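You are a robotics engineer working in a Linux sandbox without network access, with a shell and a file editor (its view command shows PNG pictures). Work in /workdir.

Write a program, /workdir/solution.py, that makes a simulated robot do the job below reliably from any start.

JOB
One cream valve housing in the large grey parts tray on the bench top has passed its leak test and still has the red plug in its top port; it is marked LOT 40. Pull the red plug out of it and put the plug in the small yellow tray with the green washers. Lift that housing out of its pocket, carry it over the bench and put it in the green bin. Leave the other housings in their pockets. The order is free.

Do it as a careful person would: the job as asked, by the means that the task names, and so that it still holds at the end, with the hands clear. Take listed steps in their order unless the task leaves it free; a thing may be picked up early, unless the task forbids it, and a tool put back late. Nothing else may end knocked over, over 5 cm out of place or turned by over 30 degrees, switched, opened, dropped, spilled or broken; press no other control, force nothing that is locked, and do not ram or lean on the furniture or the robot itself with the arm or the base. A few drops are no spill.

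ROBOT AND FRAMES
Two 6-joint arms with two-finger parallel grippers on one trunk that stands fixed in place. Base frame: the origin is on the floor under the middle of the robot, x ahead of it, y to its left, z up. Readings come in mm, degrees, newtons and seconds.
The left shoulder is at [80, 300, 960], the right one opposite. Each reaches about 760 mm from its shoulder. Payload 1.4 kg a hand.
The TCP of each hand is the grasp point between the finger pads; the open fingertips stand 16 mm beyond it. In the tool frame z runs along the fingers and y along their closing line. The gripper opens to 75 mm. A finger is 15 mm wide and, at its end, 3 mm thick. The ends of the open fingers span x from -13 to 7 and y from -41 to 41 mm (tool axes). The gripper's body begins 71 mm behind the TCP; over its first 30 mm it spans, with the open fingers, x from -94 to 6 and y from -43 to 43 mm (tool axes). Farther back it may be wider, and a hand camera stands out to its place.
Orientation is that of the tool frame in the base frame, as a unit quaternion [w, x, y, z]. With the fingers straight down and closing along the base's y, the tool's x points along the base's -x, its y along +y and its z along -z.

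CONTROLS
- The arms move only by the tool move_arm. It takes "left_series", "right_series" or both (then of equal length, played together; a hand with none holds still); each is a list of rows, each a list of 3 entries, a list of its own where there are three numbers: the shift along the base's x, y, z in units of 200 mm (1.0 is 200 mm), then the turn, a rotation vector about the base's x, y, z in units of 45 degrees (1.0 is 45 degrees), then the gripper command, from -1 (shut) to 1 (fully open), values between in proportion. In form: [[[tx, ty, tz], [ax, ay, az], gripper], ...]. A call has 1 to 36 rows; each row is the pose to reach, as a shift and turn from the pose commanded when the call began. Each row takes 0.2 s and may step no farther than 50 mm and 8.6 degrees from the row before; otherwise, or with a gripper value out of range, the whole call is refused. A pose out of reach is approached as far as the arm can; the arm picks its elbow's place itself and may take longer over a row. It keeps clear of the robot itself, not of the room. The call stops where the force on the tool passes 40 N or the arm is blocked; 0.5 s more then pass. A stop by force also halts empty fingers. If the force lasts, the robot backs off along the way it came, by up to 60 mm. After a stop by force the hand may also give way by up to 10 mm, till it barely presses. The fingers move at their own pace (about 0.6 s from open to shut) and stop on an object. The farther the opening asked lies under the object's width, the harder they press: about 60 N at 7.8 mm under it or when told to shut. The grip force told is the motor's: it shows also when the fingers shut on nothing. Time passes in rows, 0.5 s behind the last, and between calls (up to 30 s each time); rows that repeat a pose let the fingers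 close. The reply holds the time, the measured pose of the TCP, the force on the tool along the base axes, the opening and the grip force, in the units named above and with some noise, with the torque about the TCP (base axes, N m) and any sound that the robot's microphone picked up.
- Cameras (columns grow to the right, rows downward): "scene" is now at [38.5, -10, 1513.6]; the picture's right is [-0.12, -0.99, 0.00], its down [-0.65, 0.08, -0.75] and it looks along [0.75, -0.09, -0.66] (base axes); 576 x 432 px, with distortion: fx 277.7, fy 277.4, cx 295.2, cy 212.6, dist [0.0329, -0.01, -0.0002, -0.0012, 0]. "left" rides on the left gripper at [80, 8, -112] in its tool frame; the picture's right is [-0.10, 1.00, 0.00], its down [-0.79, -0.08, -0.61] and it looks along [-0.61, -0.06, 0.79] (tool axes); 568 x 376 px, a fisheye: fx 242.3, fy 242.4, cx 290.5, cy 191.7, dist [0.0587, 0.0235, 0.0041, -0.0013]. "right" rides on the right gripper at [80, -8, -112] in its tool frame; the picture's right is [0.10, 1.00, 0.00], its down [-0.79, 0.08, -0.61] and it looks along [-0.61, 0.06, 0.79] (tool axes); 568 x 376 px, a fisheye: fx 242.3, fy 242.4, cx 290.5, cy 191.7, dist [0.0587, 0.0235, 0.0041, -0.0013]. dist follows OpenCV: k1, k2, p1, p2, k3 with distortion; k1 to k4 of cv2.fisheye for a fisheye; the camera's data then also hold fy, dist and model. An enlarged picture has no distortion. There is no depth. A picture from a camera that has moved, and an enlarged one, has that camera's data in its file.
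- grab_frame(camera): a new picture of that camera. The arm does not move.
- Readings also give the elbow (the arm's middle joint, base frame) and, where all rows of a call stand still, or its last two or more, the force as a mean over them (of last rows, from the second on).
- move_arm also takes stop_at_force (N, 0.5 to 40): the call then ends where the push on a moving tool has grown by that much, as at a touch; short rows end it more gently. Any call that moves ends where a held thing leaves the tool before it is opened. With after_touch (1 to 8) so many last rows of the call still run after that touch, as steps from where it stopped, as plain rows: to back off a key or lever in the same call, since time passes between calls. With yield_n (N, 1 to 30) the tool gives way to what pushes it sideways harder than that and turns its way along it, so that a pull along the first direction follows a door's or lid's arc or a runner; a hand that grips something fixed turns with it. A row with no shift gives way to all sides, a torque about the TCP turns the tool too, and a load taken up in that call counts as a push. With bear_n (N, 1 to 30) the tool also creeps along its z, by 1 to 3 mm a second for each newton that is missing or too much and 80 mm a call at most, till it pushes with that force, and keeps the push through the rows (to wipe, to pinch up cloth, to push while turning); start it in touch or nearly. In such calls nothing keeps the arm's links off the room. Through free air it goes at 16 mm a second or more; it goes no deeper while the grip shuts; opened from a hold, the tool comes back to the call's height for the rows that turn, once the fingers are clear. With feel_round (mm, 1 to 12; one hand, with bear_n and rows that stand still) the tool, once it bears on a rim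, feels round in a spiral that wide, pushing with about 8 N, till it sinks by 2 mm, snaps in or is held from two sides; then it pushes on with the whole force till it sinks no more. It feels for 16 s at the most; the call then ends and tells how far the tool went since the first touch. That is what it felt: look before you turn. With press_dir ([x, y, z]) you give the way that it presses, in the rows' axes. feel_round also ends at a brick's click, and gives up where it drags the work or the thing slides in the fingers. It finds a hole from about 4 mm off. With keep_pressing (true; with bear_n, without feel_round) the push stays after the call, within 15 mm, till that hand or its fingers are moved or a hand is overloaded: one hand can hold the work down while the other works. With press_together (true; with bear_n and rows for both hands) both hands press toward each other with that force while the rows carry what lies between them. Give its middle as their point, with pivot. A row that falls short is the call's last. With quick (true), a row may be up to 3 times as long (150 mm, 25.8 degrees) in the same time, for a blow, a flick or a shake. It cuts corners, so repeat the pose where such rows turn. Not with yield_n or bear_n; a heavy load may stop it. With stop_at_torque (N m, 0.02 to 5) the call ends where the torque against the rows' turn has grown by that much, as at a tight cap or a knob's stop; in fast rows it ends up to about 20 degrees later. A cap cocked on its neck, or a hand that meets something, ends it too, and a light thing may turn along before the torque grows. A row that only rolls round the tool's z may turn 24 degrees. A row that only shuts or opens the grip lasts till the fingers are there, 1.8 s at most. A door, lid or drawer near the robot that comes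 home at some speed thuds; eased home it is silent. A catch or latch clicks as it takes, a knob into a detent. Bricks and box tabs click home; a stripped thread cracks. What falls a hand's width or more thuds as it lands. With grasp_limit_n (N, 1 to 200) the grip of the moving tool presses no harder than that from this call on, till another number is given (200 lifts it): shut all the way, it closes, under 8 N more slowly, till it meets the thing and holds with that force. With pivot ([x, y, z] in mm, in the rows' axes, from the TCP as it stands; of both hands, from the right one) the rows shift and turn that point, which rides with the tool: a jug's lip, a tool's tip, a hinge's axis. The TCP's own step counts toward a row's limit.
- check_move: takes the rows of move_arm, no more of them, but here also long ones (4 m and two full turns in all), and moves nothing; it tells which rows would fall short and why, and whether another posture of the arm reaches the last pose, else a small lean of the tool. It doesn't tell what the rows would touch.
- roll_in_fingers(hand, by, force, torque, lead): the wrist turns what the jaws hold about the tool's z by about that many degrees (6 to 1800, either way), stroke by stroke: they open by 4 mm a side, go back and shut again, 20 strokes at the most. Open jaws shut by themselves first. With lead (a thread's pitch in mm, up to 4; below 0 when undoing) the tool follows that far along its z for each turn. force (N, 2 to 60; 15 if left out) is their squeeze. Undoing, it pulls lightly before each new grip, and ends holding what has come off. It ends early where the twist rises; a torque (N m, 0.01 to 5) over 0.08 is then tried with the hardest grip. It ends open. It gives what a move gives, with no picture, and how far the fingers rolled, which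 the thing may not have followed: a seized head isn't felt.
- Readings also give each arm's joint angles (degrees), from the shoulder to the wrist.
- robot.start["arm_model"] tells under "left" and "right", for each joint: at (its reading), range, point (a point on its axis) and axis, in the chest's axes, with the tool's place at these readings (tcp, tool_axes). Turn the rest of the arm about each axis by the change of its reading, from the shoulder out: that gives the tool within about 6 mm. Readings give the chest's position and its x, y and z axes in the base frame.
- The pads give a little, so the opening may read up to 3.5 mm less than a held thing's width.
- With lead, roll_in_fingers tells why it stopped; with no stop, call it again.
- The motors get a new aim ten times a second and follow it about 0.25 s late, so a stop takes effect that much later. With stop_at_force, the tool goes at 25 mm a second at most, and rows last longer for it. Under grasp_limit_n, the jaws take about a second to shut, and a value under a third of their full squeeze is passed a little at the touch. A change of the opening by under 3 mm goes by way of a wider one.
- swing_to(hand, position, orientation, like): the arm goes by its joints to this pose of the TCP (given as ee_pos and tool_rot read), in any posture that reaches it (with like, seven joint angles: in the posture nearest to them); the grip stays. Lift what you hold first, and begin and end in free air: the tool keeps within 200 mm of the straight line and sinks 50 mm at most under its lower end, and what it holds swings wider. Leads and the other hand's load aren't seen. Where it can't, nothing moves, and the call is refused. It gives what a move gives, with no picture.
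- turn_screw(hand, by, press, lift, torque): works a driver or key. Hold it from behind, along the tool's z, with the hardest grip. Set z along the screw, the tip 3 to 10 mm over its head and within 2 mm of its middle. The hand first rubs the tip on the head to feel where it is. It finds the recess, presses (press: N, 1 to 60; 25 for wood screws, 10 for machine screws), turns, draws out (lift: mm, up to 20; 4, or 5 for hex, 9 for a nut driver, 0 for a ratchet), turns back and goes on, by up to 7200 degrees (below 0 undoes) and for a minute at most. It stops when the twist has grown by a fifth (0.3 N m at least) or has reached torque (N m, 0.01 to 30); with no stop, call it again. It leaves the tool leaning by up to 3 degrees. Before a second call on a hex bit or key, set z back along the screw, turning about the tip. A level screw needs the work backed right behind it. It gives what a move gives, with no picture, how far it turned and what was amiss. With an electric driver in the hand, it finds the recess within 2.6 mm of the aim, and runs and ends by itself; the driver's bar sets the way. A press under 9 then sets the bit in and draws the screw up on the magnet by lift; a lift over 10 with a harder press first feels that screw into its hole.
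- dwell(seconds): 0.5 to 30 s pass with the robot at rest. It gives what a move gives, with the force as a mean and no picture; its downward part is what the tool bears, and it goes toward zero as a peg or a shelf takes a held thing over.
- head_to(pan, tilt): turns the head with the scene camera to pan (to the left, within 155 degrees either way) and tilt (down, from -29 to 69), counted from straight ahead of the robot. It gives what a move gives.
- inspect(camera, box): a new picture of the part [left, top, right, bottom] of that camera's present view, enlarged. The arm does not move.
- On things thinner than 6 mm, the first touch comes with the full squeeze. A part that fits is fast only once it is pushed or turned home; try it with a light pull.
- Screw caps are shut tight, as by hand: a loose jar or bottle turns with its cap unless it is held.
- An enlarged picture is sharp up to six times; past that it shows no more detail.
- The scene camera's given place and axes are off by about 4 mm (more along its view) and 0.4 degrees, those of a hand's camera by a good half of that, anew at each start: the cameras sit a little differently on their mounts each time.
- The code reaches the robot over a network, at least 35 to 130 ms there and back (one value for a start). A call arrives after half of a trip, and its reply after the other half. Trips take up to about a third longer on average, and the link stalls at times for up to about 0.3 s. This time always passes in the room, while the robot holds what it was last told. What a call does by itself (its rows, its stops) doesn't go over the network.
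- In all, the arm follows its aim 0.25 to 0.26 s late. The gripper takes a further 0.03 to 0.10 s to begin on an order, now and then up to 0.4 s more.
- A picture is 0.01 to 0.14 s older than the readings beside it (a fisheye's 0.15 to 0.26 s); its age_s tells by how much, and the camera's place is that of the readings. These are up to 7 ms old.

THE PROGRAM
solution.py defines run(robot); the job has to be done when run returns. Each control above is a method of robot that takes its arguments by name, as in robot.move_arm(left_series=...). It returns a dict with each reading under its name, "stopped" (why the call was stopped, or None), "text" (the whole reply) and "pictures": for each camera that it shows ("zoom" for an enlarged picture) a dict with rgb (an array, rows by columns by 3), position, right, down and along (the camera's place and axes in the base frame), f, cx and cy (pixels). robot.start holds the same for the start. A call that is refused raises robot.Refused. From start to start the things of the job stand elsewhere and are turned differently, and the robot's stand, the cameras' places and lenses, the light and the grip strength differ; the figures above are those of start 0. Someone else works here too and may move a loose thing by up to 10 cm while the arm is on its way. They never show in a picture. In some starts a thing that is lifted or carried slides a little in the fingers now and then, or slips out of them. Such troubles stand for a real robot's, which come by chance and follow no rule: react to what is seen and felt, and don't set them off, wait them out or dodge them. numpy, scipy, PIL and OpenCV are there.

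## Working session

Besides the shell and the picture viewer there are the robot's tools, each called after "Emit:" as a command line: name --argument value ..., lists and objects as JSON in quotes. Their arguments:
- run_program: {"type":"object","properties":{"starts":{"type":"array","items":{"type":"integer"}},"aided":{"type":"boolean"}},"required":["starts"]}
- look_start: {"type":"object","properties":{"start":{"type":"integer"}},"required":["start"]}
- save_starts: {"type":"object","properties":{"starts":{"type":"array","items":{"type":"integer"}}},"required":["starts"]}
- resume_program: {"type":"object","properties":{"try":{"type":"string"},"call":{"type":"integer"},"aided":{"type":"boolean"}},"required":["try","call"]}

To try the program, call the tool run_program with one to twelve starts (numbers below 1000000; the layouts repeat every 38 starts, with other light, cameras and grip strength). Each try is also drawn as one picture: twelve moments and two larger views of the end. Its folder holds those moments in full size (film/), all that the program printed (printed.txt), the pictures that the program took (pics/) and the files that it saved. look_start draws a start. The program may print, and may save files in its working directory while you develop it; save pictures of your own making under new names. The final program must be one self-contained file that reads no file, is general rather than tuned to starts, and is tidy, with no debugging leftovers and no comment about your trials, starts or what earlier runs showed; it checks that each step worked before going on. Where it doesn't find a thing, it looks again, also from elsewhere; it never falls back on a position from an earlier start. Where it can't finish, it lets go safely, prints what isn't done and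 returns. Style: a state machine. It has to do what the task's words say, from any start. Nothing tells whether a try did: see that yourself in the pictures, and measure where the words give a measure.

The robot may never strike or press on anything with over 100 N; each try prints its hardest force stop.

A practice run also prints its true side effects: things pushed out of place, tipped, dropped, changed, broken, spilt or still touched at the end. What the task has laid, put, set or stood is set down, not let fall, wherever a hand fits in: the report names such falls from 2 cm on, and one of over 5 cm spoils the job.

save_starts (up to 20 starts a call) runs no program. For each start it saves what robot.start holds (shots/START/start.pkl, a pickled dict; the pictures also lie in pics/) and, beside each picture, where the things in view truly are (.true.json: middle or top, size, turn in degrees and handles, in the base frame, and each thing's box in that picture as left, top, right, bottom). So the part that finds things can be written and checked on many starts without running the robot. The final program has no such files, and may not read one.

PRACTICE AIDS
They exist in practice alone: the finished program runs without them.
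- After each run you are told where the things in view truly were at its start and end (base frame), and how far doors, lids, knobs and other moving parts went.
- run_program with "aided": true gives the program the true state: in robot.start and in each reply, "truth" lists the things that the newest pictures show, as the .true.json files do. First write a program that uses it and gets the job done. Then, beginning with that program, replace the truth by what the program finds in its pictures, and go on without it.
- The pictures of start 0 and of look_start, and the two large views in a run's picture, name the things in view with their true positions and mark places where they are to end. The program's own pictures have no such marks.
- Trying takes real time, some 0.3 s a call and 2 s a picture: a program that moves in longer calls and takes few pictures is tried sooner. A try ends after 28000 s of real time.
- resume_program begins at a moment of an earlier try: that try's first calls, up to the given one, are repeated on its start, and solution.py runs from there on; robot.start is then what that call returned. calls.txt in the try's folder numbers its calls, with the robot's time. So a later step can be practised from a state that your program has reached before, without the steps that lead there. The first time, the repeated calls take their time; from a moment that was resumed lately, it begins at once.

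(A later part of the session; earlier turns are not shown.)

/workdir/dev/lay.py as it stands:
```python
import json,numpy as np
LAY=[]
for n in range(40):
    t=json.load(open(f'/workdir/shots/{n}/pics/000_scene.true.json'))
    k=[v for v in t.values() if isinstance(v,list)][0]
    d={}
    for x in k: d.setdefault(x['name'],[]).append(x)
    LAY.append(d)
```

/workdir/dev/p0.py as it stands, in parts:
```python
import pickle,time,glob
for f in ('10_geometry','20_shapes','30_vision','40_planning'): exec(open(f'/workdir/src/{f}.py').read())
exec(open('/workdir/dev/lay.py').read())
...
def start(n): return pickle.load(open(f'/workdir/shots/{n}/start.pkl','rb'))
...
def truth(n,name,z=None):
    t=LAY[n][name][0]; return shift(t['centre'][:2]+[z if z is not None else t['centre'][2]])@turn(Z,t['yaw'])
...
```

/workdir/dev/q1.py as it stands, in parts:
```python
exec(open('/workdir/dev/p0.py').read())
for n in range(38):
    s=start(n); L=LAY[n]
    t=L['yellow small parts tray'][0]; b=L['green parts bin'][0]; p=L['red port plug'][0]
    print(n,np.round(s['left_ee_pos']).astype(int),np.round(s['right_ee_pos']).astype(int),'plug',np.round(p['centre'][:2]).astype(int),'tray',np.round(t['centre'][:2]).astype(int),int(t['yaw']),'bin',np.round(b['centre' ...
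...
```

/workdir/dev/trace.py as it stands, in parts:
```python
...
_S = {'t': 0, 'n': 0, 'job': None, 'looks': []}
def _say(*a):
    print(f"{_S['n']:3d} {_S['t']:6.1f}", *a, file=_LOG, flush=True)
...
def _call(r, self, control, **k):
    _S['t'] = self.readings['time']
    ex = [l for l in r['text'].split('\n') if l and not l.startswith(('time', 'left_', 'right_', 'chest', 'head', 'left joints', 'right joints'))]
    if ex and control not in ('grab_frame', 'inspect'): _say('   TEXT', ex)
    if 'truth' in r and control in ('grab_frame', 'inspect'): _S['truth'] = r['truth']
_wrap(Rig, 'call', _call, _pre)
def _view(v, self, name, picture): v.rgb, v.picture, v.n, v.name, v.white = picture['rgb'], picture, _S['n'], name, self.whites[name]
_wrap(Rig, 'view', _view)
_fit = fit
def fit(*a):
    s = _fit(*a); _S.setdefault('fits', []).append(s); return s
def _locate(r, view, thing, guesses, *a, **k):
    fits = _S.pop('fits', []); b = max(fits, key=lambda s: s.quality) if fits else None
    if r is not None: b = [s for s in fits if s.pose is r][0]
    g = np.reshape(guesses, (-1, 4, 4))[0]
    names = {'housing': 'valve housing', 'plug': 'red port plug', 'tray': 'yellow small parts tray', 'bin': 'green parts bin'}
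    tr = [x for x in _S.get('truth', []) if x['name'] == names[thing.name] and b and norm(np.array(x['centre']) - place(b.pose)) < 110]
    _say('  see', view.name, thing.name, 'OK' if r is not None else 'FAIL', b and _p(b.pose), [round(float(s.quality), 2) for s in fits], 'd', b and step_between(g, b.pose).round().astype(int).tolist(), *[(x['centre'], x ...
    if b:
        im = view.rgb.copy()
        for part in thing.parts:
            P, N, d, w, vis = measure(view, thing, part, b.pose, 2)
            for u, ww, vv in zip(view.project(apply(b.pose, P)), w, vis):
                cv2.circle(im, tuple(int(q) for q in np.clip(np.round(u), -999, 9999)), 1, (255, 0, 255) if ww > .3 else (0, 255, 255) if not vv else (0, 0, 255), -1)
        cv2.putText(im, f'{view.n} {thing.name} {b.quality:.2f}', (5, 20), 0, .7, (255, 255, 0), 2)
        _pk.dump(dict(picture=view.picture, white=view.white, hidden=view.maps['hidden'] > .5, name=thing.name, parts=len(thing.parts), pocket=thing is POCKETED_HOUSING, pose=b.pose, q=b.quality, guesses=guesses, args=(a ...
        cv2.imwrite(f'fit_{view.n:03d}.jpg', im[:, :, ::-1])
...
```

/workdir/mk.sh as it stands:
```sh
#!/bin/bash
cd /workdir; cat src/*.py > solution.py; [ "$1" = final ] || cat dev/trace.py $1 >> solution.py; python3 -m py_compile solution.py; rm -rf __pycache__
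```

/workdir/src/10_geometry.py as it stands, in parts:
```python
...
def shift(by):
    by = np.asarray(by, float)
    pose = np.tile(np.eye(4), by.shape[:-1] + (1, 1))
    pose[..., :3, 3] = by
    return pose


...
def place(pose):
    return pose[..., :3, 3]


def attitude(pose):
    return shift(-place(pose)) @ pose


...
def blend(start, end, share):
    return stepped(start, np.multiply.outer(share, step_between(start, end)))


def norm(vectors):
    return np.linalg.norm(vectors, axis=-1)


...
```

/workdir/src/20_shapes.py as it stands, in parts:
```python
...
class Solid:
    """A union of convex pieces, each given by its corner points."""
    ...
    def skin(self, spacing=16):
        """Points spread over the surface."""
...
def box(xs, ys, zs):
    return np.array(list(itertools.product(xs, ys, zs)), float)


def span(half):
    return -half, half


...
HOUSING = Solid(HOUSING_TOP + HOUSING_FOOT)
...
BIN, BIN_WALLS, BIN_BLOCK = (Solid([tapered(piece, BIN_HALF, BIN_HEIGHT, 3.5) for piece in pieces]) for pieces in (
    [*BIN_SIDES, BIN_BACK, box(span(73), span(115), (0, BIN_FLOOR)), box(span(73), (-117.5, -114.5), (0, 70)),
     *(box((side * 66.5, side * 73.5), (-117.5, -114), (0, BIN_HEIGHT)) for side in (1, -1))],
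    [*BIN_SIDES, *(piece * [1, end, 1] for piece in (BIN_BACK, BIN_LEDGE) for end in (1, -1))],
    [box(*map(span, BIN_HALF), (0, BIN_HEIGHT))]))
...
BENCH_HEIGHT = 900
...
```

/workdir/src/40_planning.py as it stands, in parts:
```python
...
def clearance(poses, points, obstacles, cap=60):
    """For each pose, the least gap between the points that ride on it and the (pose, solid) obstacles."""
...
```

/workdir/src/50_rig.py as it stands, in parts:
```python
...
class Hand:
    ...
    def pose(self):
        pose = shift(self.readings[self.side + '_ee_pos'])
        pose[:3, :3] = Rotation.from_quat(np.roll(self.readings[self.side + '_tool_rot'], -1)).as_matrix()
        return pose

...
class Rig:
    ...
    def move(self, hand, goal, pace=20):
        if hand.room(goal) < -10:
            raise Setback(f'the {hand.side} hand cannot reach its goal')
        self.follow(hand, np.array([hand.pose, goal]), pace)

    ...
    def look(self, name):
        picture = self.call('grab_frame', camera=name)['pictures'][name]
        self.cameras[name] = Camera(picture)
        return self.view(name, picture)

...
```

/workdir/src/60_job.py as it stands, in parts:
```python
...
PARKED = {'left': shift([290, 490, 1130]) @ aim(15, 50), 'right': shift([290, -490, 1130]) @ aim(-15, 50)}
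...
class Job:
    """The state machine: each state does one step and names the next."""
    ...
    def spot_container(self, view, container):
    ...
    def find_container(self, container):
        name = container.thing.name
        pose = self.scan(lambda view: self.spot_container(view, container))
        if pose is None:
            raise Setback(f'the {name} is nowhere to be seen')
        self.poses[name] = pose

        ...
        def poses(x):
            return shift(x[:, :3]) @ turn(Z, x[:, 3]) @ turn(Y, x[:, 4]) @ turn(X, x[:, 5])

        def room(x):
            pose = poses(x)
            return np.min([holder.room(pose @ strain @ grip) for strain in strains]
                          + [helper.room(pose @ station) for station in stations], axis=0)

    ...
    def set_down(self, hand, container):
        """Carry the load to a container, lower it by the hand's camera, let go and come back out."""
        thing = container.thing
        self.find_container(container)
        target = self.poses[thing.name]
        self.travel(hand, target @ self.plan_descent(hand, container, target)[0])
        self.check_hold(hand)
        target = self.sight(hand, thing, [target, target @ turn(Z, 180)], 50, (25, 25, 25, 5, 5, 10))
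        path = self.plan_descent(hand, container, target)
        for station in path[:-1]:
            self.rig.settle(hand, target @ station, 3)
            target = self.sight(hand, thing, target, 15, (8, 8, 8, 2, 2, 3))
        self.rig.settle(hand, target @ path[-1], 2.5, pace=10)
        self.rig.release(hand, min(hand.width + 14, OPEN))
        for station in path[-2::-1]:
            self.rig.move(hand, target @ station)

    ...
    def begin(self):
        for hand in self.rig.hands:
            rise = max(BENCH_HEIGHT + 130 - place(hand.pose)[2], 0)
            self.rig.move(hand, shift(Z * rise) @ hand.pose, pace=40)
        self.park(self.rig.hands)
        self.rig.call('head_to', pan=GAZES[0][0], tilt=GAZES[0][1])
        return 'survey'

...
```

```bash
cd /workdir && ls runs/014_start0/pics | grep png | wc -l; ls runs/014_start0/pics | grep png | head -50 | tr '\n' ' '; head -30 runs/014_start0/calls.txt | cut -c1-150
python3 - <<'E'
import re
p='/workdir/src/60_job.py'; s=open(p).read()
s=s.replace('''            rise = max(BENCH_HEIGHT + 130 - place(hand.pose)[2], 0)
            self.rig.move(hand, shift(Z * rise) @ hand.pose, pace=40)
''','''            x, _, z = place(hand.pose)
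            away = [min(place(PARKED[hand.side])[0] - x, 0), 0, max(BENCH_HEIGHT + 130 - z, 0)]
            self.rig.move(hand, shift(away) @ hand.pose, pace=40)
''')
s=s.replace('''        self.find_container(container)
        target = self.poses[thing.name]
''','''        seen = self.spot_container(self.rig.look('scene'), container)
        target = self.poses[thing.name] = self.poses[thing.name] if seen is None else seen
''')
open(p,'w').write(s)
E
cat > dev/q2.py <<'E'
exec(open('/workdir/dev/p0.py').read())
for f in ('50_rig','60_job'): exec(open(f'/workdir/src/{f}.py').read())
class Fake:
    class Refused(Exception): pass
    def __init__(s,n): s.start=start(n)
for n in range(38):
    job=Job(Fake(n)); L=LAY[n]; hx=L['red port plug'][0]['centre'][0]+5
    obs=[(truth(n,'green parts bin',900),BIN_BLOCK),(np.eye(4),Solid([box((hx-146,1500),span(1500),(0,900))]))]+[(shift(h['centre']),HOUSING) for h in L['valve housing']]
    out=[]
    def follow(hand,path,pace):
        if len(path)==2: path=blend(path[0],path[1],np.linspace(0,1,20))
        g=clearance(path,hand.skin(16),obs,100); out.append((hand.side[0],int(g[0]),int(g.min()),int(hand.room(path).min())))
        hand.readings[hand.side+'_ee_pos']=place(path[-1]); hand.readings[hand.side+'_tool_rot']=np.roll(Rotation.from_matrix(path[-1][:3,:3]).as_quat(),1)
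    job.rig.follow=follow; job.rig.call=lambda *a,**k:None
    job.begin(); print(n,out)
E
python3 dev/q2.py
```

```text
39
000_left.png 000_right.png 000_scene.png 007_scene.png 008_zoom.png 009_scene.png 010_scene.png 011_zoom.png 012_scene.png 013_zoom.png 016_left.png 017_zoom.png 022_zoom.png 030_zoom.png 037_right.png 038_zoom.png 041_zoom.png 044_zoom.png 048_zoom.png 064_zoom.png 067_scene.png 068_zoom.png 071_zoom.png 074_right.png 078_right.png 082_zoom.png 085_zoom.png 093_zoom.png 102_zoom.png 105_zoom.png 111_zoom.png 121_zoom.png 122_scene.png 123_zoom.png 128_zoom.png 130_zoom.png 135_zoom.png 142_zoom.png 146_zoom.png 1 1.4 s move_arm
2 2.7 s move_arm
3 5.4 s move_arm
4 7.5 s move_arm
5 8.7 s head_to
6 8.7 s grab_frame
7 8.8 s inspect
8 9.0 s grab_frame
9 9.1 s grab_frame
10 9.2 s inspect
11 9.3 s grab_frame
12 9.4 s inspect
13 12.1 s move_arm
14 13.1 s dwell
15 13.2 s grab_frame
16 13.2 s inspect
17 14.7 s move_arm
18 15.4 s move_arm
19 16.4 s dwell
20 16.5 s inspect
21 18.1 s move_arm
22 18.9 s move_arm
23 19.6 s move_arm
24 21.0 s move_arm
25 22.9 s move_arm
26 23.9 s dwell
27 24.0 s inspect
28 26.4 s move_arm
29 30.5 s move_arm
30 31.2 s move_arm
0 [('l', 16, 16, 3), ('r', 15, 15, 3), ('l', 84, 84, 3), ('r', 61, 60, 3)]
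1 [('l', 15, 15, 3), ('r', -4, -4, 3), ('l', 84, 84, 3), ('r', 43, 43, 3)]
2 [('l', 57, 57, 0), ('r', 59, 59, 0), ('l', 61, 60, 1), ('r', 59, 59, 0)]
3 [('l', -8, -8, 1), ('r', 1, 1, 3), ('l', 61, 58, 1), ('r', 55, 55, 3)]
4 [('l', 16, 16, 4), ('r', 0, 0, 3), ('l', 87, 87, 4), ('r', 56, 56, 3)]
5 [('l', -2, -2, 3), ('r', 33, 33, 1), ('l', 100, 100, 3), ('r', 95, 89, 1)]
6 [('l', 96, 96, 0), ('r', 86, 86, 0), ('l', 100, 100, 1), ('r', 86, 82, 0)]
7 [('l', 16, 16, 3), ('r', 10, 10, 1), ('l', 83, 83, 3), ('r', 54, 54, 1)]
8 [('l', 15, 15, 3), ('r', 16, 16, 3), ('l', 88, 86, 3), ('r', 55, 55, 3)]
9 [('l', 60, 60, 0), ('r', 84, 84, 0), ('l', 61, 60, 1), ('r', 84, 84, 0)]
10 [('l', 19, 19, 1), ('r', 20, 20, 3), ('l', 84, 84, 1), ('r', 58, 58, 3)]
11 [('l', 15, 15, 3), ('r', 13, 13, 3), ('l', 84, 84, 3), ('r', 61, 60, 3)]
12 [('l', 55, 55, 0), ('r', 83, 83, 1), ('l', 61, 59, 1), ('r', 83, 81, 1)]
13 [('l', -5, -5, 3), ('r', -3, -5, 2), ('l', 62, 56, 3), ('r', 28, 27, 2)]
14 [('l', 15, 15, 3), ('r', 3, 2, 3), ('l', 87, 87, 3), ('r', 55, 55, 3)]
15 [('l', 18, 18, 1), ('r', 0, 0, 3), ('l', 83, 83, 1), ('r', 43, 43, 3)]
16 [('l', 20, 20, 1), ('r', 11, 11, 1), ('l', 85, 85, 1), ('r', 55, 55, 1)]
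17 [('l', 59, 59, 1), ('r', 59, 59, 1), ('l', 62, 60, 1), ('r', 59, 59, 1)]
18 [('l', 16, 16, 0), ('r', -5, -5, 3), ('l', 82, 82, 0), ('r', 42, 40, 3)]
19 [('l', 79, 79, 1), ('r', 60, 60, 1), ('l', 88, 87, 1), ('r', 60, 60, 1)]
20 [('l', -3, -3, 3), ('r', 23, 23, 2), ('l', 100, 100, 3), ('r', 56, 51, 2)]
21 [('l', -5, -5, 3), ('r', -5, -5, 3), ('l', 61, 57, 3), ('r', 54, 48, 3)]
22 [('l', 15, 15, 3), ('r', 15, 14, 2), ('l', 88, 88, 3), ('r', 42, 42, 2)]
23 [('l', -6, -6, 5), ('r', 34, 34, 2), ('l', 100, 100, 5), ('r', 100, 99, 2)]
24 [('l', 15, 15, 3), ('r', 2, 2, 3), ('l', 87, 87, 3), ('r', 56, 56, 3)]
25 [('l', -2, -2, 2), ('r', 4, 4, 3), ('l', 100, 100, 2), ('r', 56, 53, 3)]
26 [('l', 61, 61, 0), ('r', 77, 77, 1), ('l', 68, 65, 1), ('r', 77, 74, 1)]
27 [('l', 16, 16, 3), ('r', 18, 16, 3), ('l', 87, 86, 3), ('r', 42, 42, 3)]
28 [('l', 16, 16, 2), ('r', 3, 3, 3), ('l', 85, 85, 2), ('r', 36, 36, 3)]
29 [('l', 14, 14, 2), ('r', 4, 4, 3), ('l', 86, 86, 2), ('r', 43, 42, 3)]
30 [('l', -2, -2, 2), ('r', 35, 35, 3), ('l', 100, 100, 2), ('r', 94, 87, 3)]
31 [('l', 14, 14, 3), ('r', 6, 6, 2), ('l', 84, 84, 3), ('r', 55, 52, 2)]
32 [('l', 57, 57, 1), ('r', 73, 73, 1), ('l', 62, 60, 1), ('r', 73, 73, 1)]
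33 [('l', 76, 76, 0), ('r', 60, 60, 0), ('l', 86, 86, 0), ('r', 60, 60, 0)]
34 [('l', 15, 15, 3), ('r', 21, 21, 2), ('l', 85, 85, 3), ('r', 55, 55, 2)]
35 [('l', 79, 79, 1), ('r', 60, 60, 1), ('l', 88, 87, 1), ('r', 60, 60, 1)]
36 [('l', -2, -2, 3), ('r', 25, 25, 4), ('l', 100, 100, 3), ('r', 67, 63, 4)]
37 [('l', 15, 15, 2), ('r', 14, 14, 3), ('l', 84, 84, 2), ('r', 90, 88, 3)]
```

```bash
cd /workdir && python3 - <<'E'
p='/workdir/src/60_job.py'; s=open(p).read()
s=s.replace('''            x, _, z = place(hand.pose)
            away = [min(place(PARKED[hand.side])[0] - x, 0), 0, max(BENCH_HEIGHT + 130 - z, 0)]
            self.rig.move(hand, shift(away) @ hand.pose, pace=40)
''','''            _, y, z = place(hand.pose)
            self.rig.move(hand, shift([260, y, max(z, BENCH_HEIGHT + 130)]) @ attitude(hand.pose), pace=40)
''')
open(p,'w').write(s)
p='/workdir/dev/trace.py'; s=open(p).read()
s=s.replace('''    if 'truth' in r and control in ('grab_frame', 'inspect'): _S['truth'] = r['truth']
''','''    if 'truth' in r and control in ('grab_frame', 'inspect'): _S['truth'] = r['truth']
    for x in r.get('truth', []):
        if x['name'] in ('yellow small parts tray', 'green parts bin', 'parts tray'):
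            old = _S.setdefault(x['name'], x)
            if norm(np.subtract(old['centre'], x['centre'])) > 2 or abs(old['yaw'] - x['yaw']) > 2:
                _say('   MOVED', x['name'], old['centre'], old['yaw'], '->', x['centre'], x['yaw']); _S[x['name']] = x
''')
s=s.replace("[round(float(s.quality), 2) for s in fits]","[float(round(s.quality, 2)) for s in fits]")
open(p,'w').write(s)
E
python3 dev/q2.py | awk '{print}' | head -38 | cut -c1-100 | sed -n '2p;6p;14p;24p'; ./mk.sh
```

```text
1 [('l', 15, 15, 2), ('r', -4, -4, 3), ('l', 92, 89, 2), ('r', 56, 56, 3)]
5 [('l', -2, -2, 2), ('r', 33, 33, 0), ('l', 100, 100, 2), ('r', 100, 100, 0)]
13 [('l', -5, -5, 3), ('r', -3, -4, 2), ('l', 72, 70, 3), ('r', 41, 40, 2)]
23 [('l', -6, -6, 4), ('r', 34, 34, 1), ('l', 100, 100, 4), ('r', 100, 100, 1)]
```

Emit:
run_program --starts '[1,2,3,4,5,6,7,8]' --aided true

```text
start 1: the program ran to its end; ended at 162 s after 142 calls; force stops 0; side effects: none; picture: runs/016_start1/film.png
truly, at the start (base frame, mm): valve housing middle [526.0, 263.0, 960.0], turned 0.0 degrees; red port plug middle [521.0, 263.0, 993.0], turned 0.0 degrees; yellow small parts tray middle [527.0, 40.0, 912.0], turned 2.0 degrees; green parts bin middle [524.0, -227.0, 962.0], turned -91.0 degrees; valve housing middle [526.0, 473.0, 960.0], turned 0.0 degrees; top spares drawer middle [567.0, -263.0, 762.0], slid to 0.0 (shut 0.0, open 400.0); parts tray middle [575.0, 420.0, 911.0], turned 90.0 degrees; fibre sealing washer middle [496.0, 60.0, 905.0], turned 2.0 degrees; top tool drawer middle [567.0, 182.0, 762.0], slid to 0.0 (shut 0.0, open 400.0); fibre sealing washer middle [497.0, 21.0, 908.0], turned 2.0 degrees; fibre sealing washer middle [523.0,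 32.0, 905.0], turned 2.0 degrees; fibre sealing washer middle [556.0, 58.0, 908.0], turned 2.0 degrees; valve housing middle [526.0, 578.0, 960.0], turned 0.0 degrees; fibre sealing washer middle [557.0, 18.0, 905.0], turned 2.0 degrees; second spares drawer middle [561.0, -263.0, 589.0], slid to 0.0 (shut 0.0, open 400.0); second tool drawer middle [561.0, 182.0, 589.0], slid to 0.0 (shut 0.0, open 400.0)
truly, at the end (base frame, mm): valve housing middle [539.0, -227.0, 956.0], turned 178.0 degrees; red port plug middle [515.0, 40.0, 920.0], turned -75.0 degrees; yellow small parts tray middle [527.0, 40.0, 912.0], turned 2.0 degrees; green parts bin middle [524.0, -227.0, 962.0], turned -91.0 degrees; valve housing middle [525.0, 473.0, 960.0], turned 0.0 degrees; valve housing middle [525.0, 578.0, 960.0], turned 0.0 degrees; parts tray middle [574.0, 420.0, 911.0], turned 90.0 degrees
truly, parts that move: top spares drawer slides from 0 (shut) to 400 (open) mm: 0 at the start, 0 to 0 on the way, 0 at the end; top tool drawer slides from 0 (shut) to 400 (open) mm: 0 at the start, 0 to 0 on the way, 0 at the end; second spares drawer slides from 0 (shut) to 400 (open) mm: 0 at the start, 0 to 0 on the way, 0 at the end; second tool drawer slides from 0 (shut) to 400 (open) mm: 0 at the start, 0 to 0 on the way, 0 at the end; parts scale tare button slides from 0 (shut) to 2 (open) mm: -0 at the start, -0 to -0 on the way, -0 at the end

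start 2: the program ran to its end; ended at 167 s after 151 calls; force stops 0; side effects: good bin was pushed out of place; picture: runs/016_start2/film.png
truly, at the start (base frame, mm): valve housing middle [476.0, 113.0, 960.0], turned 0.0 degrees; red port plug middle [471.0, 113.0, 993.0], turned 0.0 degrees; yellow small parts tray middle [557.0, -93.0, 912.0], turned 92.0 degrees; green parts bin middle [448.0, -339.0, 962.0], turned -140.0 degrees; valve housing middle [476.0, 323.0, 960.0], turned 0.0 degrees; valve housing middle [476.0, 428.0, 960.0], turned 0.0 degrees; parts tray middle [525.0, 270.0, 911.0], turned 90.0 degrees; top spares drawer middle [517.0, -413.0, 762.0], slid to 0.0 (shut 0.0, open 400.0); rubber stamp middle [650.0, -435.0, 939.0], turned -90.0 degrees; top tool drawer middle [517.0, 32.0, 762.0], slid to 0.0 (shut 0.0, open 400.0)
truly, at the end (base frame, mm): valve housing middle [495.0, -411.0, 955.0], turned 133.0 degrees; red port plug middle [561.0, -103.0, 920.0], turned -77.0 degrees; yellow small parts tray middle [557.0, -93.0, 912.0], turned 92.0 degrees; green parts bin middle [478.0, -389.0, 962.0], turned -133.0 degrees; valve housing middle [476.0, 428.0, 960.0], turned 0.0 degrees; valve housing middle [475.0, 323.0, 960.0], turned 0.0 degrees; parts tray middle [525.0, 270.0, 911.0], turned 90.0 degrees; rubber stamp middle [650.0, -435.0, 939.0], turned -90.0 degrees
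truly, parts that move: top spares drawer slides from 0 (shut) to 400 (open) mm: 0 at the start, 0 to 0 on the way, 0 at the end; top tool drawer slides from 0 (shut) to 400 (open) mm: 0 at the start, 0 to 0 on the way, 0 at the end; second tool drawer slides from 0 (shut) to 400 (open) mm: 0 at the start, 0 to 0 on the way, 0 at the end; parts scale tare button slides from 0 (shut) to 2 (open) mm: -0 at the start, -0 to -0 on the way, -0 at the end

start 3: the program crashed; ended at 150 s after 147 calls; force stops 1, the hardest at 40 N; side effects: housing plugged is still touched; picture: runs/016_start3/film.png
truly, at the start (base frame, mm): valve housing middle [476.0, 163.0, 960.0], turned 0.0 degrees; red port plug middle [471.0, 163.0, 993.0], turned 0.0 degrees; yellow small parts tray middle [479.0, 5.0, 912.0], turned -11.0 degrees; green parts bin middle [482.0, -191.0, 962.0], turned -92.0 degrees; valve housing middle [476.0, 373.0, 960.0], turned 0.0 degrees; parts tray middle [525.0, 320.0, 911.0], turned 90.0 degrees; top spares drawer middle [517.0, -363.0, 762.0], slid to 0.0 (shut 0.0, open 400.0); valve housing middle [476.0, 478.0, 960.0], turned 0.0 degrees; fibre sealing washer middle [454.0, 31.0, 905.0], turned -11.0 degrees; top tool drawer middle [517.0, 82.0, 762.0], slid to 0.0 (shut 0.0, open 400.0); fibre sealing washer middle [445.0, -7.0, 908.0], turned -11.0 degrees; fibre sealing washer middle [474.0, -2.0, 905.0], turned -11.0 degrees; fibre sealing washer middle [512.0, 16.0, 908.0], turned -11.0 degrees; rubber stamp middle [650.0, -385.0, 939.0], turned -90.0 degrees; second spares drawer middle [511.0, -363.0, 589.0], slid to 0.0 (shut 0.0, open 400.0); fibre sealing washer middle [503.0, -23.0, 905.0], turned -11.0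 degrees
truly, at the end (base frame, mm): valve housing middle [497.0, -189.0, 956.0], turned 179.0 degrees; red port plug middle [490.0, 3.0, 919.0], turned -81.0 degrees; yellow small parts tray middle [479.0, 5.0, 912.0], turned -11.0 degrees; green parts bin middle [482.0, -191.0, 962.0], turned -92.0 degrees; fibre sealing washer middle [503.0, -23.0, 905.0], turned -11.0 degrees; fibre sealing washer middle [442.0, -8.0, 905.0], turned -11.0 degrees; fibre sealing washer middle [445.0, -7.0, 908.0], turned -11.0 degrees; fibre sealing washer middle [474.0, -2.0, 905.0], turned -11.0 degrees; fibre sealing washer middle [512.0, 16.0, 908.0], turned -11.0 degrees; fibre sealing washer middle [515.0, 17.0, 905.0], turned -11.0 degrees; fibre sealing washer middle [454.0, 31.0, 905.0], turned -11.0 degrees; valve housing middle [476.0, 478.0, 960.0], turned 0.0 degrees; top spares drawer middle [517.0, -363.0, 762.0], slid to 0.0 (shut 0.0, open 400.0); rubber stamp middle [650.0, -385.0, 939.0], turned -90.0 degrees; valve housing middle [475.0, 373.0, 960.0], turned 0.0 degrees; parts scale middle [775.0, -175.0, 909.0], turned -90.0 degrees
truly, parts that move: top spares drawer slides from 0 (shut) to 400 (open) mm: 0 at the start, 0 to 0 on the way, 0 at the end; top tool drawer slides from 0 (shut) to 400 (open) mm: 0 at the start, 0 to 0 on the way, 0 at the end; second spares drawer slides from 0 (shut) to 400 (open) mm: 0 at the start, 0 to 0 on the way, 0 at the end; second tool drawer slides from 0 (shut) to 400 (open) mm: 0 at the start, 0 to 0 on the way, 0 at the end
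Traceback (most recent call last):
  File "solution.py", line 1041, in run
    Job(robot).run()
    ~~~~~~~~~~~~~~^^
  File "solution.py", line 1037, in run
    state = getattr(self, state)()
  File "solution.py", line 1059, in g
    try: r = f(*a, **k)
             ~^^^^^^^^^
  File "solution.py", line 1030, in stow_housing
    self.set_down(self.right, BIN_GOAL)
    ~~~~~~~~~~~~~^^^^^^^^^^^^^^^^^^^^^^
  File "solution.py", line 949, in set_down
    self.rig.release(hand, min(hand.width + 14, OPEN))
    ~~~~~~~~~~~~~~~~^^^^^^^^^^^^^^^^^^^^^^^^^^^^^^^^^^
  File "solution.py", line 700, in release
    self.grip(hand, opening)
    ~~~~~~~~~^^^^^^^^^^^^^^^
  File "solution.py", line 1059, in g
    try: r = f(*a, **k)
             ~^^^^^^^^^
  File "solution.py", line 696, in grip
    self.drive({hand: np.zeros((2, 6))})
    ~~~~~~~~~~^^^^^^^^^^^^^^^^^^^^^^^^^^
  File "solution.py", line 636, in drive
    raise Setback(f'a move was stopped: {reply["stopped"]}')
<run_path>.Setback: a move was stopped: stopped in row 1 (right hand): the force on the tool passed its limit at 40 N (the readings are from after the stop); the commanded pose is now the measured one

start 4: the program crashed; ended at 60 s after 59 calls; force stops 0; side effects: housing plugged/cap is still touched; picture: runs/016_start4/film.png
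truly, at the start (base frame, mm): valve housing middle [526.0, 213.0, 960.0], turned 0.0 degrees; red port plug middle [521.0, 213.0, 993.0], turned 0.0 degrees; yellow small parts tray middle [609.0, 27.0, 912.0], turned -107.0 degrees; green parts bin middle [561.0, -194.0, 962.0], turned 88.0 degrees; valve housing middle [526.0, 423.0, 960.0], turned 0.0 degrees; parts tray middle [575.0, 370.0, 911.0], turned 90.0 degrees; top spares drawer middle [567.0, -313.0, 762.0], slid to 0.0 (shut 0.0, open 400.0); valve housing middle [526.0, 528.0, 960.0], turned 0.0 degrees; top tool drawer middle [567.0, 132.0, 762.0], slid to 0.0 (shut 0.0, open 400.0); fibre sealing washer middle [601.0, 62.0, 908.0], turned -107.0 degrees; second spares drawer middle [561.0, -313.0, 589.0], slid to 0.0 (shut 0.0, open 400.0); rubber stamp middle [700.0, -335.0, 939.0], turned -90.0 degrees; fibre sealing washer middle [603.0, 33.0, 905.0], turned -107.0 degrees; fibre sealing washer middle [638.0, 49.0, 905.0], turned -107.0 degrees; second tool drawer middle [561.0, 132.0, 589.0], slid to 0.0 (shut 0.0, open 400.0); fibre sealing washer middle [616.0, -7.0, 908.0], turned -107.0 degrees
truly, at the end (base frame, mm): valve housing middle [496.0, 270.0, 973.0], turned -20.0 degrees; red port plug middle [432.0, 55.0, 1103.0], turned -37.0 degrees; yellow small parts tray middle [609.0, 27.0, 912.0], turned -107.0 degrees; green parts bin middle [561.0, -194.0, 962.0], turned 88.0 degrees; valve housing middle [526.0, 423.0, 960.0], turned 0.0 degrees; parts tray middle [575.0, 370.0, 911.0], turned 90.0 degrees; fibre sealing washer middle [601.0, 62.0, 908.0], turned -107.0 degrees; valve housing middle [526.0, 528.0, 960.0], turned 0.0 degrees; fibre sealing washer middle [638.0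, 49.0, 905.0], turned -107.0 degrees; top tool drawer middle [567.0, 132.0, 762.0], slid to 0.0 (shut 0.0, open 400.0)
truly, parts that move: top spares drawer slides from 0 (shut) to 400 (open) mm: 0 at the start, 0 to 0 on the way, 0 at the end; top tool drawer slides from 0 (shut) to 400 (open) mm: 0 at the start, 0 to 0 on the way, 0 at the end; second spares drawer slides from 0 (shut) to 400 (open) mm: 0 at the start, 0 to 0 on the way, 0 at the end; second tool drawer slides from 0 (shut) to 400 (open) mm: 0 at the start, 0 to 0 on the way, 0 at the end; parts scale tare button slides from 0 (shut) to 2 (open) mm: -0 at the start, -0 to -0 on the way, -0 at the end
Traceback (most recent call last):
  File "solution.py", line 1041, in run
    Job(robot).run()
    ~~~~~~~~~~~~~~^^
  File "solution.py", line 1037, in run
    state = getattr(self, state)()
  File "solution.py", line 1059, in g
    try: r = f(*a, **k)
             ~^^^^^^^^^
  File "solution.py", line 1009, in stow_plug
    self.set_down(self.right, TRAY_GOAL)
    ~~~~~~~~~~~~~^^^^^^^^^^^^^^^^^^^^^^^
  File "solution.py", line 941, in set_down
    self.travel(hand, target @ self.plan_descent(hand, container, target)[0])
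    ~~~~~~~~~~~^^^^^^^^^^^^^^^^^^^^^^^^^^^^^^^^^^^^^^^^^^^^^^^^^^^^^^^^^^^^^^
  File "solution.py", line 844, in travel
    self.rig.travel(hand, goal, self.obstacles(*without), self.front)
    ~~~~~~~~~~~~~~~^^^^^^^^^^^^^^^^^^^^^^^^^^^^^^^^^^^^^^^^^^^^^^^^^^
  File "solution.py", line 1059, in g
    try: r = f(*a, **k)
             ~^^^^^^^^^
  File "solution.py", line 692, in travel
    self.follow(hand, route(bow, np.linspace(0, 1, 60)), 28 if hand.load else 42)
    ~~~~~~~~~~~^^^^^^^^^^^^^^^^^^^^^^^^^^^^^^^^^^^^^^^^^^^^^^^^^^^^^^^^^^^^^^^^^^
  File "solution.py", line 648, in follow
    self.drive({hand: step_between(rows[first], rows[first + 1:first + 23])})
    ~~~~~~~~~~^^^^^^^^^^^^^^^^^^^^^^^^^^^^^^^^^^^^^^^^^^^^^^^^^^^^^^^^^^^^^^^
  File "solution.py", line 634, in drive
    reply = self.call('move_arm', **rows)
  File "solution.py", line 1059, in g
    try: r = f(*a, **k)
             ~^^^^^^^^^
  File "solution.py", line 627, in call
    raise Setback(f'the {name} slipped out of the {hand.side} hand')
<run_path>.Setback: the housing slipped out of the left hand

start 5: the program ran to its end; ended at 154 s after 136 calls; force stops 0; side effects: none; picture: runs/016_start5/film.png
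truly, at the start (base frame, mm): valve housing middle [576.0, 213.0, 960.0], turned 0.0 degrees; red port plug middle [571.0, 213.0, 993.0], turned 0.0 degrees; yellow small parts tray middle [618.0, -16.0, 912.0], turned -93.0 degrees; green parts bin middle [566.0, -257.0, 962.0], turned -176.0 degrees; valve housing middle [576.0, 423.0, 960.0], turned 0.0 degrees; parts tray middle [625.0, 370.0, 911.0], turned 90.0 degrees; valve housing middle [576.0, 528.0, 960.0], turned 0.0 degrees; top tool drawer middle [617.0, 132.0, 762.0], slid to 0.0 (shut 0.0, open 400.0); top spares drawer middle [617.0, -313.0, 762.0], slid to 0.0 (shut 0.0, open 400.0); fibre sealing washer middle [602.0, 16.0, 908.0], turned -93.0 degrees; fibre sealing washer middle [641.0, 13.0, 905.0], turned -93.0 degrees; fibre sealing washer middle [610.0, -12.0, 905.0], turned -93.0 degrees; second tool drawer middle [611.0, 132.0, 589.0], slid to 0.0 (shut 0.0, open 400.0); fibre sealing washer middle [633.0, -47.0, 908.0], turned -93.0 degrees; second spares drawer middle [611.0, -313.0, 589.0], slid to 0.0 (shut 0.0, open 400.0)
truly, at the end (base frame, mm): valve housing middle [590.0, -239.0, 956.0], turned 99.0 degrees; red port plug middle [629.0, -12.0, 919.0], turned -104.0 degrees; yellow small parts tray middle [618.0, -16.0, 912.0], turned -93.0 degrees; green parts bin middle [566.0, -257.0, 962.0], turned -177.0 degrees; valve housing middle [576.0, 528.0, 960.0], turned 0.0 degrees; valve housing middle [575.0, 423.0, 960.0], turned 0.0 degrees; parts tray middle [625.0, 370.0, 911.0], turned 90.0 degrees
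truly, parts that move: top tool drawer slides from 0 (shut) to 400 (open) mm: 0 at the start, 0 to 0 on the way, 0 at the end; top spares drawer slides from 0 (shut) to 400 (open) mm: 0 at the start, 0 to 0 on the way, 0 at the end; second tool drawer slides from 0 (shut) to 400 (open) mm: 0 at the start, 0 to 0 on the way, 0 at the end; second spares drawer slides from 0 (shut) to 400 (open) mm: 0 at the start, 0 to 0 on the way, 0 at the end; parts scale tare button slides from 0 (shut) to 2 (open) mm: -0 at the start, -0 to -0 on the way, -0 at the end

start 6: the program crashed; ended at 25 s after 28 calls; force stops 0; side effects: none; picture: runs/016_start6/film.png
truly, at the start (base frame, mm): valve housing middle [576.0, 163.0, 960.0], turned 0.0 degrees; red port plug middle [571.0, 163.0, 993.0], turned 0.0 degrees; yellow small parts tray middle [558.0, -61.0, 912.0], turned -81.0 degrees; green parts bin middle [514.0, -285.0, 962.0], turned 176.0 degrees; valve housing middle [576.0, 373.0, 960.0], turned 0.0 degrees; valve housing middle [576.0, 478.0, 960.0], turned 0.0 degrees; parts tray middle [625.0, 320.0, 911.0], turned 90.0 degrees; fibre sealing washer middle [533.0, -31.0, 905.0], turned -81.0 degrees; fibre sealing washer middle [535.0, -33.0, 908.0], turned -81.0 degrees; fibre sealing washer middle [574.0, -28.0, 905.0], turned -81.0 degrees
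truly, at the end (base frame, mm): valve housing middle [576.0, 164.0, 960.0], turned 0.0 degrees; red port plug middle [571.0, 164.0, 993.0], turned 0.0 degrees; yellow small parts tray middle [558.0, -61.0, 912.0], turned -81.0 degrees; green parts bin middle [514.0, -285.0, 962.0], turned 176.0 degrees; parts tray middle [625.0, 320.0, 911.0], turned 90.0 degrees; valve housing middle [576.0, 373.0, 960.0], turned 0.0 degrees; fibre sealing washer middle [535.0, -33.0, 908.0], turned -81.0 degrees; fibre sealing washer middle [574.0, -28.0, 905.0], turned -81.0 degrees; fibre sealing washer middle [549.0, -58.0, 905.0], turned -81.0 degrees; fibre sealing washer middle [580.0, -88.0, 908.0], turned -81.0 degrees; fibre sealing washer middle [540.0, -93.0, 905.0], turned -81.0 degrees; fibre sealing washer middle [582.0, -91.0, 905.0], turned -81.0 degrees; top tool drawer middle [617.0, 82.0, 762.0], slid to 0.0 (shut 0.0, open 400.0); valve housing middle [576.0, 478.0, 960.0], turned 0.0 degrees
truly, parts that move: top tool drawer slides from 0 (shut) to 400 (open) mm: 0 at the start, 0 to 0 on the way, 0 at the end; second tool drawer slides from 0 (shut) to 400 (open) mm: 0 at the start, 0 to 0 on the way, 0 at the end
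Traceback (most recent call last):
  File "solution.py", line 1041, in run
    Job(robot).run()
    ~~~~~~~~~~~~~~^^
  File "solution.py", line 1037, in run
    state = getattr(self, state)()
  File "solution.py", line 1059, in g
    try: r = f(*a, **k)
             ~^^^^^^^^^
  File "solution.py", line 979, in lift_housing
    self.rig.move(hand, shift(Z * 80) @ hand.pose, pace=12)
    ~~~~~~~~~~~~~^^^^^^^^^^^^^^^^^^^^^^^^^^^^^^^^^^^^^^^^^^
  File "solution.py", line 653, in move
    self.follow(hand, np.array([hand.pose, goal]), pace)
    ~~~~~~~~~~~^^^^^^^^^^^^^^^^^^^^^^^^^^^^^^^^^^^^^^^^^
  File "solution.py", line 648, in follow
    self.drive({hand: step_between(rows[first], rows[first + 1:first + 23])})
    ~~~~~~~~~~^^^^^^^^^^^^^^^^^^^^^^^^^^^^^^^^^^^^^^^^^^^^^^^^^^^^^^^^^^^^^^^
  File "solution.py", line 634, in drive
    reply = self.call('move_arm', **rows)
  File "solution.py", line 1059, in g
    try: r = f(*a, **k)
             ~^^^^^^^^^
  File "solution.py", line 627, in call
    raise Setback(f'the {name} slipped out of the {hand.side} hand')
<run_path>.Setback: the housing slipped out of the left hand

start 7: the program ran to its end; ended at 147 s after 140 calls; force stops 0; side effects: none; picture: runs/016_start7/film.png
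truly, at the start (base frame, mm): valve housing middle [526.0, 263.0, 960.0], turned 0.0 degrees; red port plug middle [521.0, 263.0, 993.0], turned 0.0 degrees; yellow small parts tray middle [481.0, 15.0, 912.0], turned 174.0 degrees; green parts bin middle [512.0, -216.0, 962.0], turned -132.0 degrees; valve housing middle [526.0, 473.0, 960.0], turned 0.0 degrees; top spares drawer middle [567.0, -263.0, 762.0], slid to 0.0 (shut 0.0, open 400.0); parts tray middle [575.0, 420.0, 911.0], turned 90.0 degrees; fibre sealing washer middle [455.0, 41.0, 905.0], turned 174.0 degrees; top tool drawer middle [567.0, 182.0, 762.0], slid to 0.0 (shut 0.0, open 400.0); fibre sealing washer middle [486.0, 23.0, 905.0], turned 174.0 degrees; fibre sealing washer middle [446.0, 0.0, 905.0], turned 174.0 degrees; fibre sealing washer middle [449.0, 1.0, 908.0], turned 174.0 degrees; fibre sealing washer middle [514.0, 29.0, 908.0], turned 174.0 degrees; fibre sealing washer middle [508.0, -9.0, 905.0], turned 174.0 degrees; valve housing middle [526.0, 578.0, 960.0], turned 0.0 degrees; second spares drawer middle [561.0, -263.0, 589.0], slid to 0.0 (shut 0.0, open 400.0)
truly, at the end (base frame, mm): valve housing middle [521.0, -240.0, 956.0], turned 137.0 degrees; red port plug middle [487.0, 3.0, 919.0], turned -72.0 degrees; yellow small parts tray middle [481.0, 15.0, 912.0], turned 174.0 degrees; green parts bin middle [512.0, -216.0, 962.0], turned -132.0 degrees; valve housing middle [525.0, 473.0, 960.0], turned 0.0 degrees; valve housing middle [526.0, 578.0, 960.0], turned 0.0 degrees; parts tray middle [574.0, 420.0, 911.0], turned 90.0 degrees
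truly, parts that move: top spares drawer slides from 0 (shut) to 400 (open) mm: 0 at the start, 0 to 0 on the way, 0 at the end; top tool drawer slides from 0 (shut) to 400 (open) mm: 0 at the start, 0 to 0 on the way, 0 at the end; second spares drawer slides from 0 (shut) to 400 (open) mm: 0 at the start, 0 to 0 on the way, 0 at the end; second tool drawer slides from 0 (shut) to 400 (open) mm: 0 at the start, 0 to 0 on the way, 0 at the end; parts scale tare button slides from 0 (shut) to 2 (open) mm: -0 at the start, -0 to -0 on the way, -0 at the end

start 8: the program crashed; ended at 139 s after 129 calls; force stops 1, the hardest at 40 N; side effects: housing plugged does not stay where it was left; picture: runs/016_start8/film.png
truly, at the start (base frame, mm): valve housing middle [526.0, 213.0, 960.0], turned 0.0 degrees; red port plug middle [521.0, 213.0, 993.0], turned 0.0 degrees; yellow small parts tray middle [485.0, 24.0, 912.0], turned -62.0 degrees; green parts bin middle [553.0, -236.0, 962.0], turned 160.0 degrees; valve housing middle [526.0, 423.0, 960.0], turned 0.0 degrees; parts tray middle [575.0, 370.0, 911.0], turned 90.0 degrees; fibre sealing washer middle [478.0, -12.0, 905.0], turned -62.0 degrees; fibre sealing washer middle [451.0, 45.0, 905.0], turned -62.0 degrees; fibre sealing washer middle [455.0, 43.0, 908.0], turned -62.0 degrees; top spares drawer middle [567.0, -313.0, 762.0], slid to 0.0 (shut 0.0, open 400.0); fibre sealing washer middle [490.0, 60.0, 905.0], turned -62.0 degrees; fibre sealing washer middle [476.0, 24.0, 905.0], turned -62.0 degrees; valve housing middle [526.0, 528.0, 960.0], turned 0.0 degrees; fibre sealing washer middle [514.0, 5.0, 908.0], turned -62.0 degrees; top tool drawer middle [567.0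, 132.0, 762.0], slid to 0.0 (shut 0.0, open 400.0); second spares drawer middle [561.0, -313.0, 589.0], slid to 0.0 (shut 0.0, open 400.0)
truly, at the end (base frame, mm): valve housing middle [571.0, -226.0, 956.0], turned -115.0 degrees; red port plug middle [498.0, 21.0, 918.0], turned -127.0 degrees; yellow small parts tray middle [485.0, 24.0, 912.0], turned -62.0 degrees; green parts bin middle [553.0, -236.0, 962.0], turned 160.0 degrees; rubber stamp middle [700.0, -335.0, 939.0], turned -90.0 degrees; top spares drawer middle [567.0, -313.0, 762.0], slid to 0.0 (shut 0.0, open 400.0); ink pad middle [745.0, -470.0, 908.0], turned -90.0 degrees; test record card middle [812.0, -325.0, 901.0], turned -88.0 degrees; fibre sealing washer middle [478.0, -12.0, 905.0], turned -62.0 degrees; fibre sealing washer middle [517.0, 4.0, 905.0], turned -62.0 degrees; fibre sealing washer middle [514.0, 5.0, 908.0], turned -62.0 degrees; valve housing middle [526.0, 528.0, 960.0], turned 0.0 degrees; valve housing middle [526.0, 423.0, 960.0], turned 0.0 degrees; fibre sealing washer middle [476.0, 24.0, 905.0], turned -62.0 degrees; parts scale middle [825.0, -125.0, 909.0], turned -90.0 degrees; fibre sealing washer middle [455.0, 43.0, 908.0], turned -62.0 degrees
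truly, parts that move: top spares drawer slides from 0 (shut) to 400 (open) mm: 0 at the start, 0 to 0 on the way, 0 at the end; top tool drawer slides from 0 (shut) to 400 (open) mm: 0 at the start, 0 to 0 on the way, 0 at the end; second spares drawer slides from 0 (shut) to 400 (open) mm: 0 at the start, 0 to 0 on the way, 0 at the end; second tool drawer slides from 0 (shut) to 400 (open) mm: 0 at the start, 0 to 0 on the way, 0 at the end; parts scale tare button slides from 0 (shut) to 2 (open) mm: -0 at the start, -0 to -0 on the way, -0 at the end
Traceback (most recent call last):
  File "solution.py", line 1041, in run
    Job(robot).run()
    ~~~~~~~~~~~~~~^^
  File "solution.py", line 1037, in run
    state = getattr(self, state)()
  File "solution.py", line 1059, in g
    try: r = f(*a, **k)
             ~^^^^^^^^^
  File "solution.py", line 1030, in stow_housing
    self.set_down(self.right, BIN_GOAL)
    ~~~~~~~~~~~~~^^^^^^^^^^^^^^^^^^^^^^
  File "solution.py", line 949, in set_down
    self.rig.release(hand, min(hand.width + 14, OPEN))
    ~~~~~~~~~~~~~~~~^^^^^^^^^^^^^^^^^^^^^^^^^^^^^^^^^^
  File "solution.py", line 700, in release
    self.grip(hand, opening)
    ~~~~~~~~~^^^^^^^^^^^^^^^
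  File "solution.py", line 1059, in g
    try: r = f(*a, **k)
             ~^^^^^^^^^
  File "solution.py", line 696, in grip
    self.drive({hand: np.zeros((2, 6))})
    ~~~~~~~~~~^^^^^^^^^^^^^^^^^^^^^^^^^^
  File "solution.py", line 636, in drive
    raise Setback(f'a move was stopped: {reply["stopped"]}')
<run_path>.Setback: a move was stopped: stopped in row 1 (right hand): the force on the tool passed its limit at 40 N (the readings are from after the stop); the commanded pose is now the measured one
```

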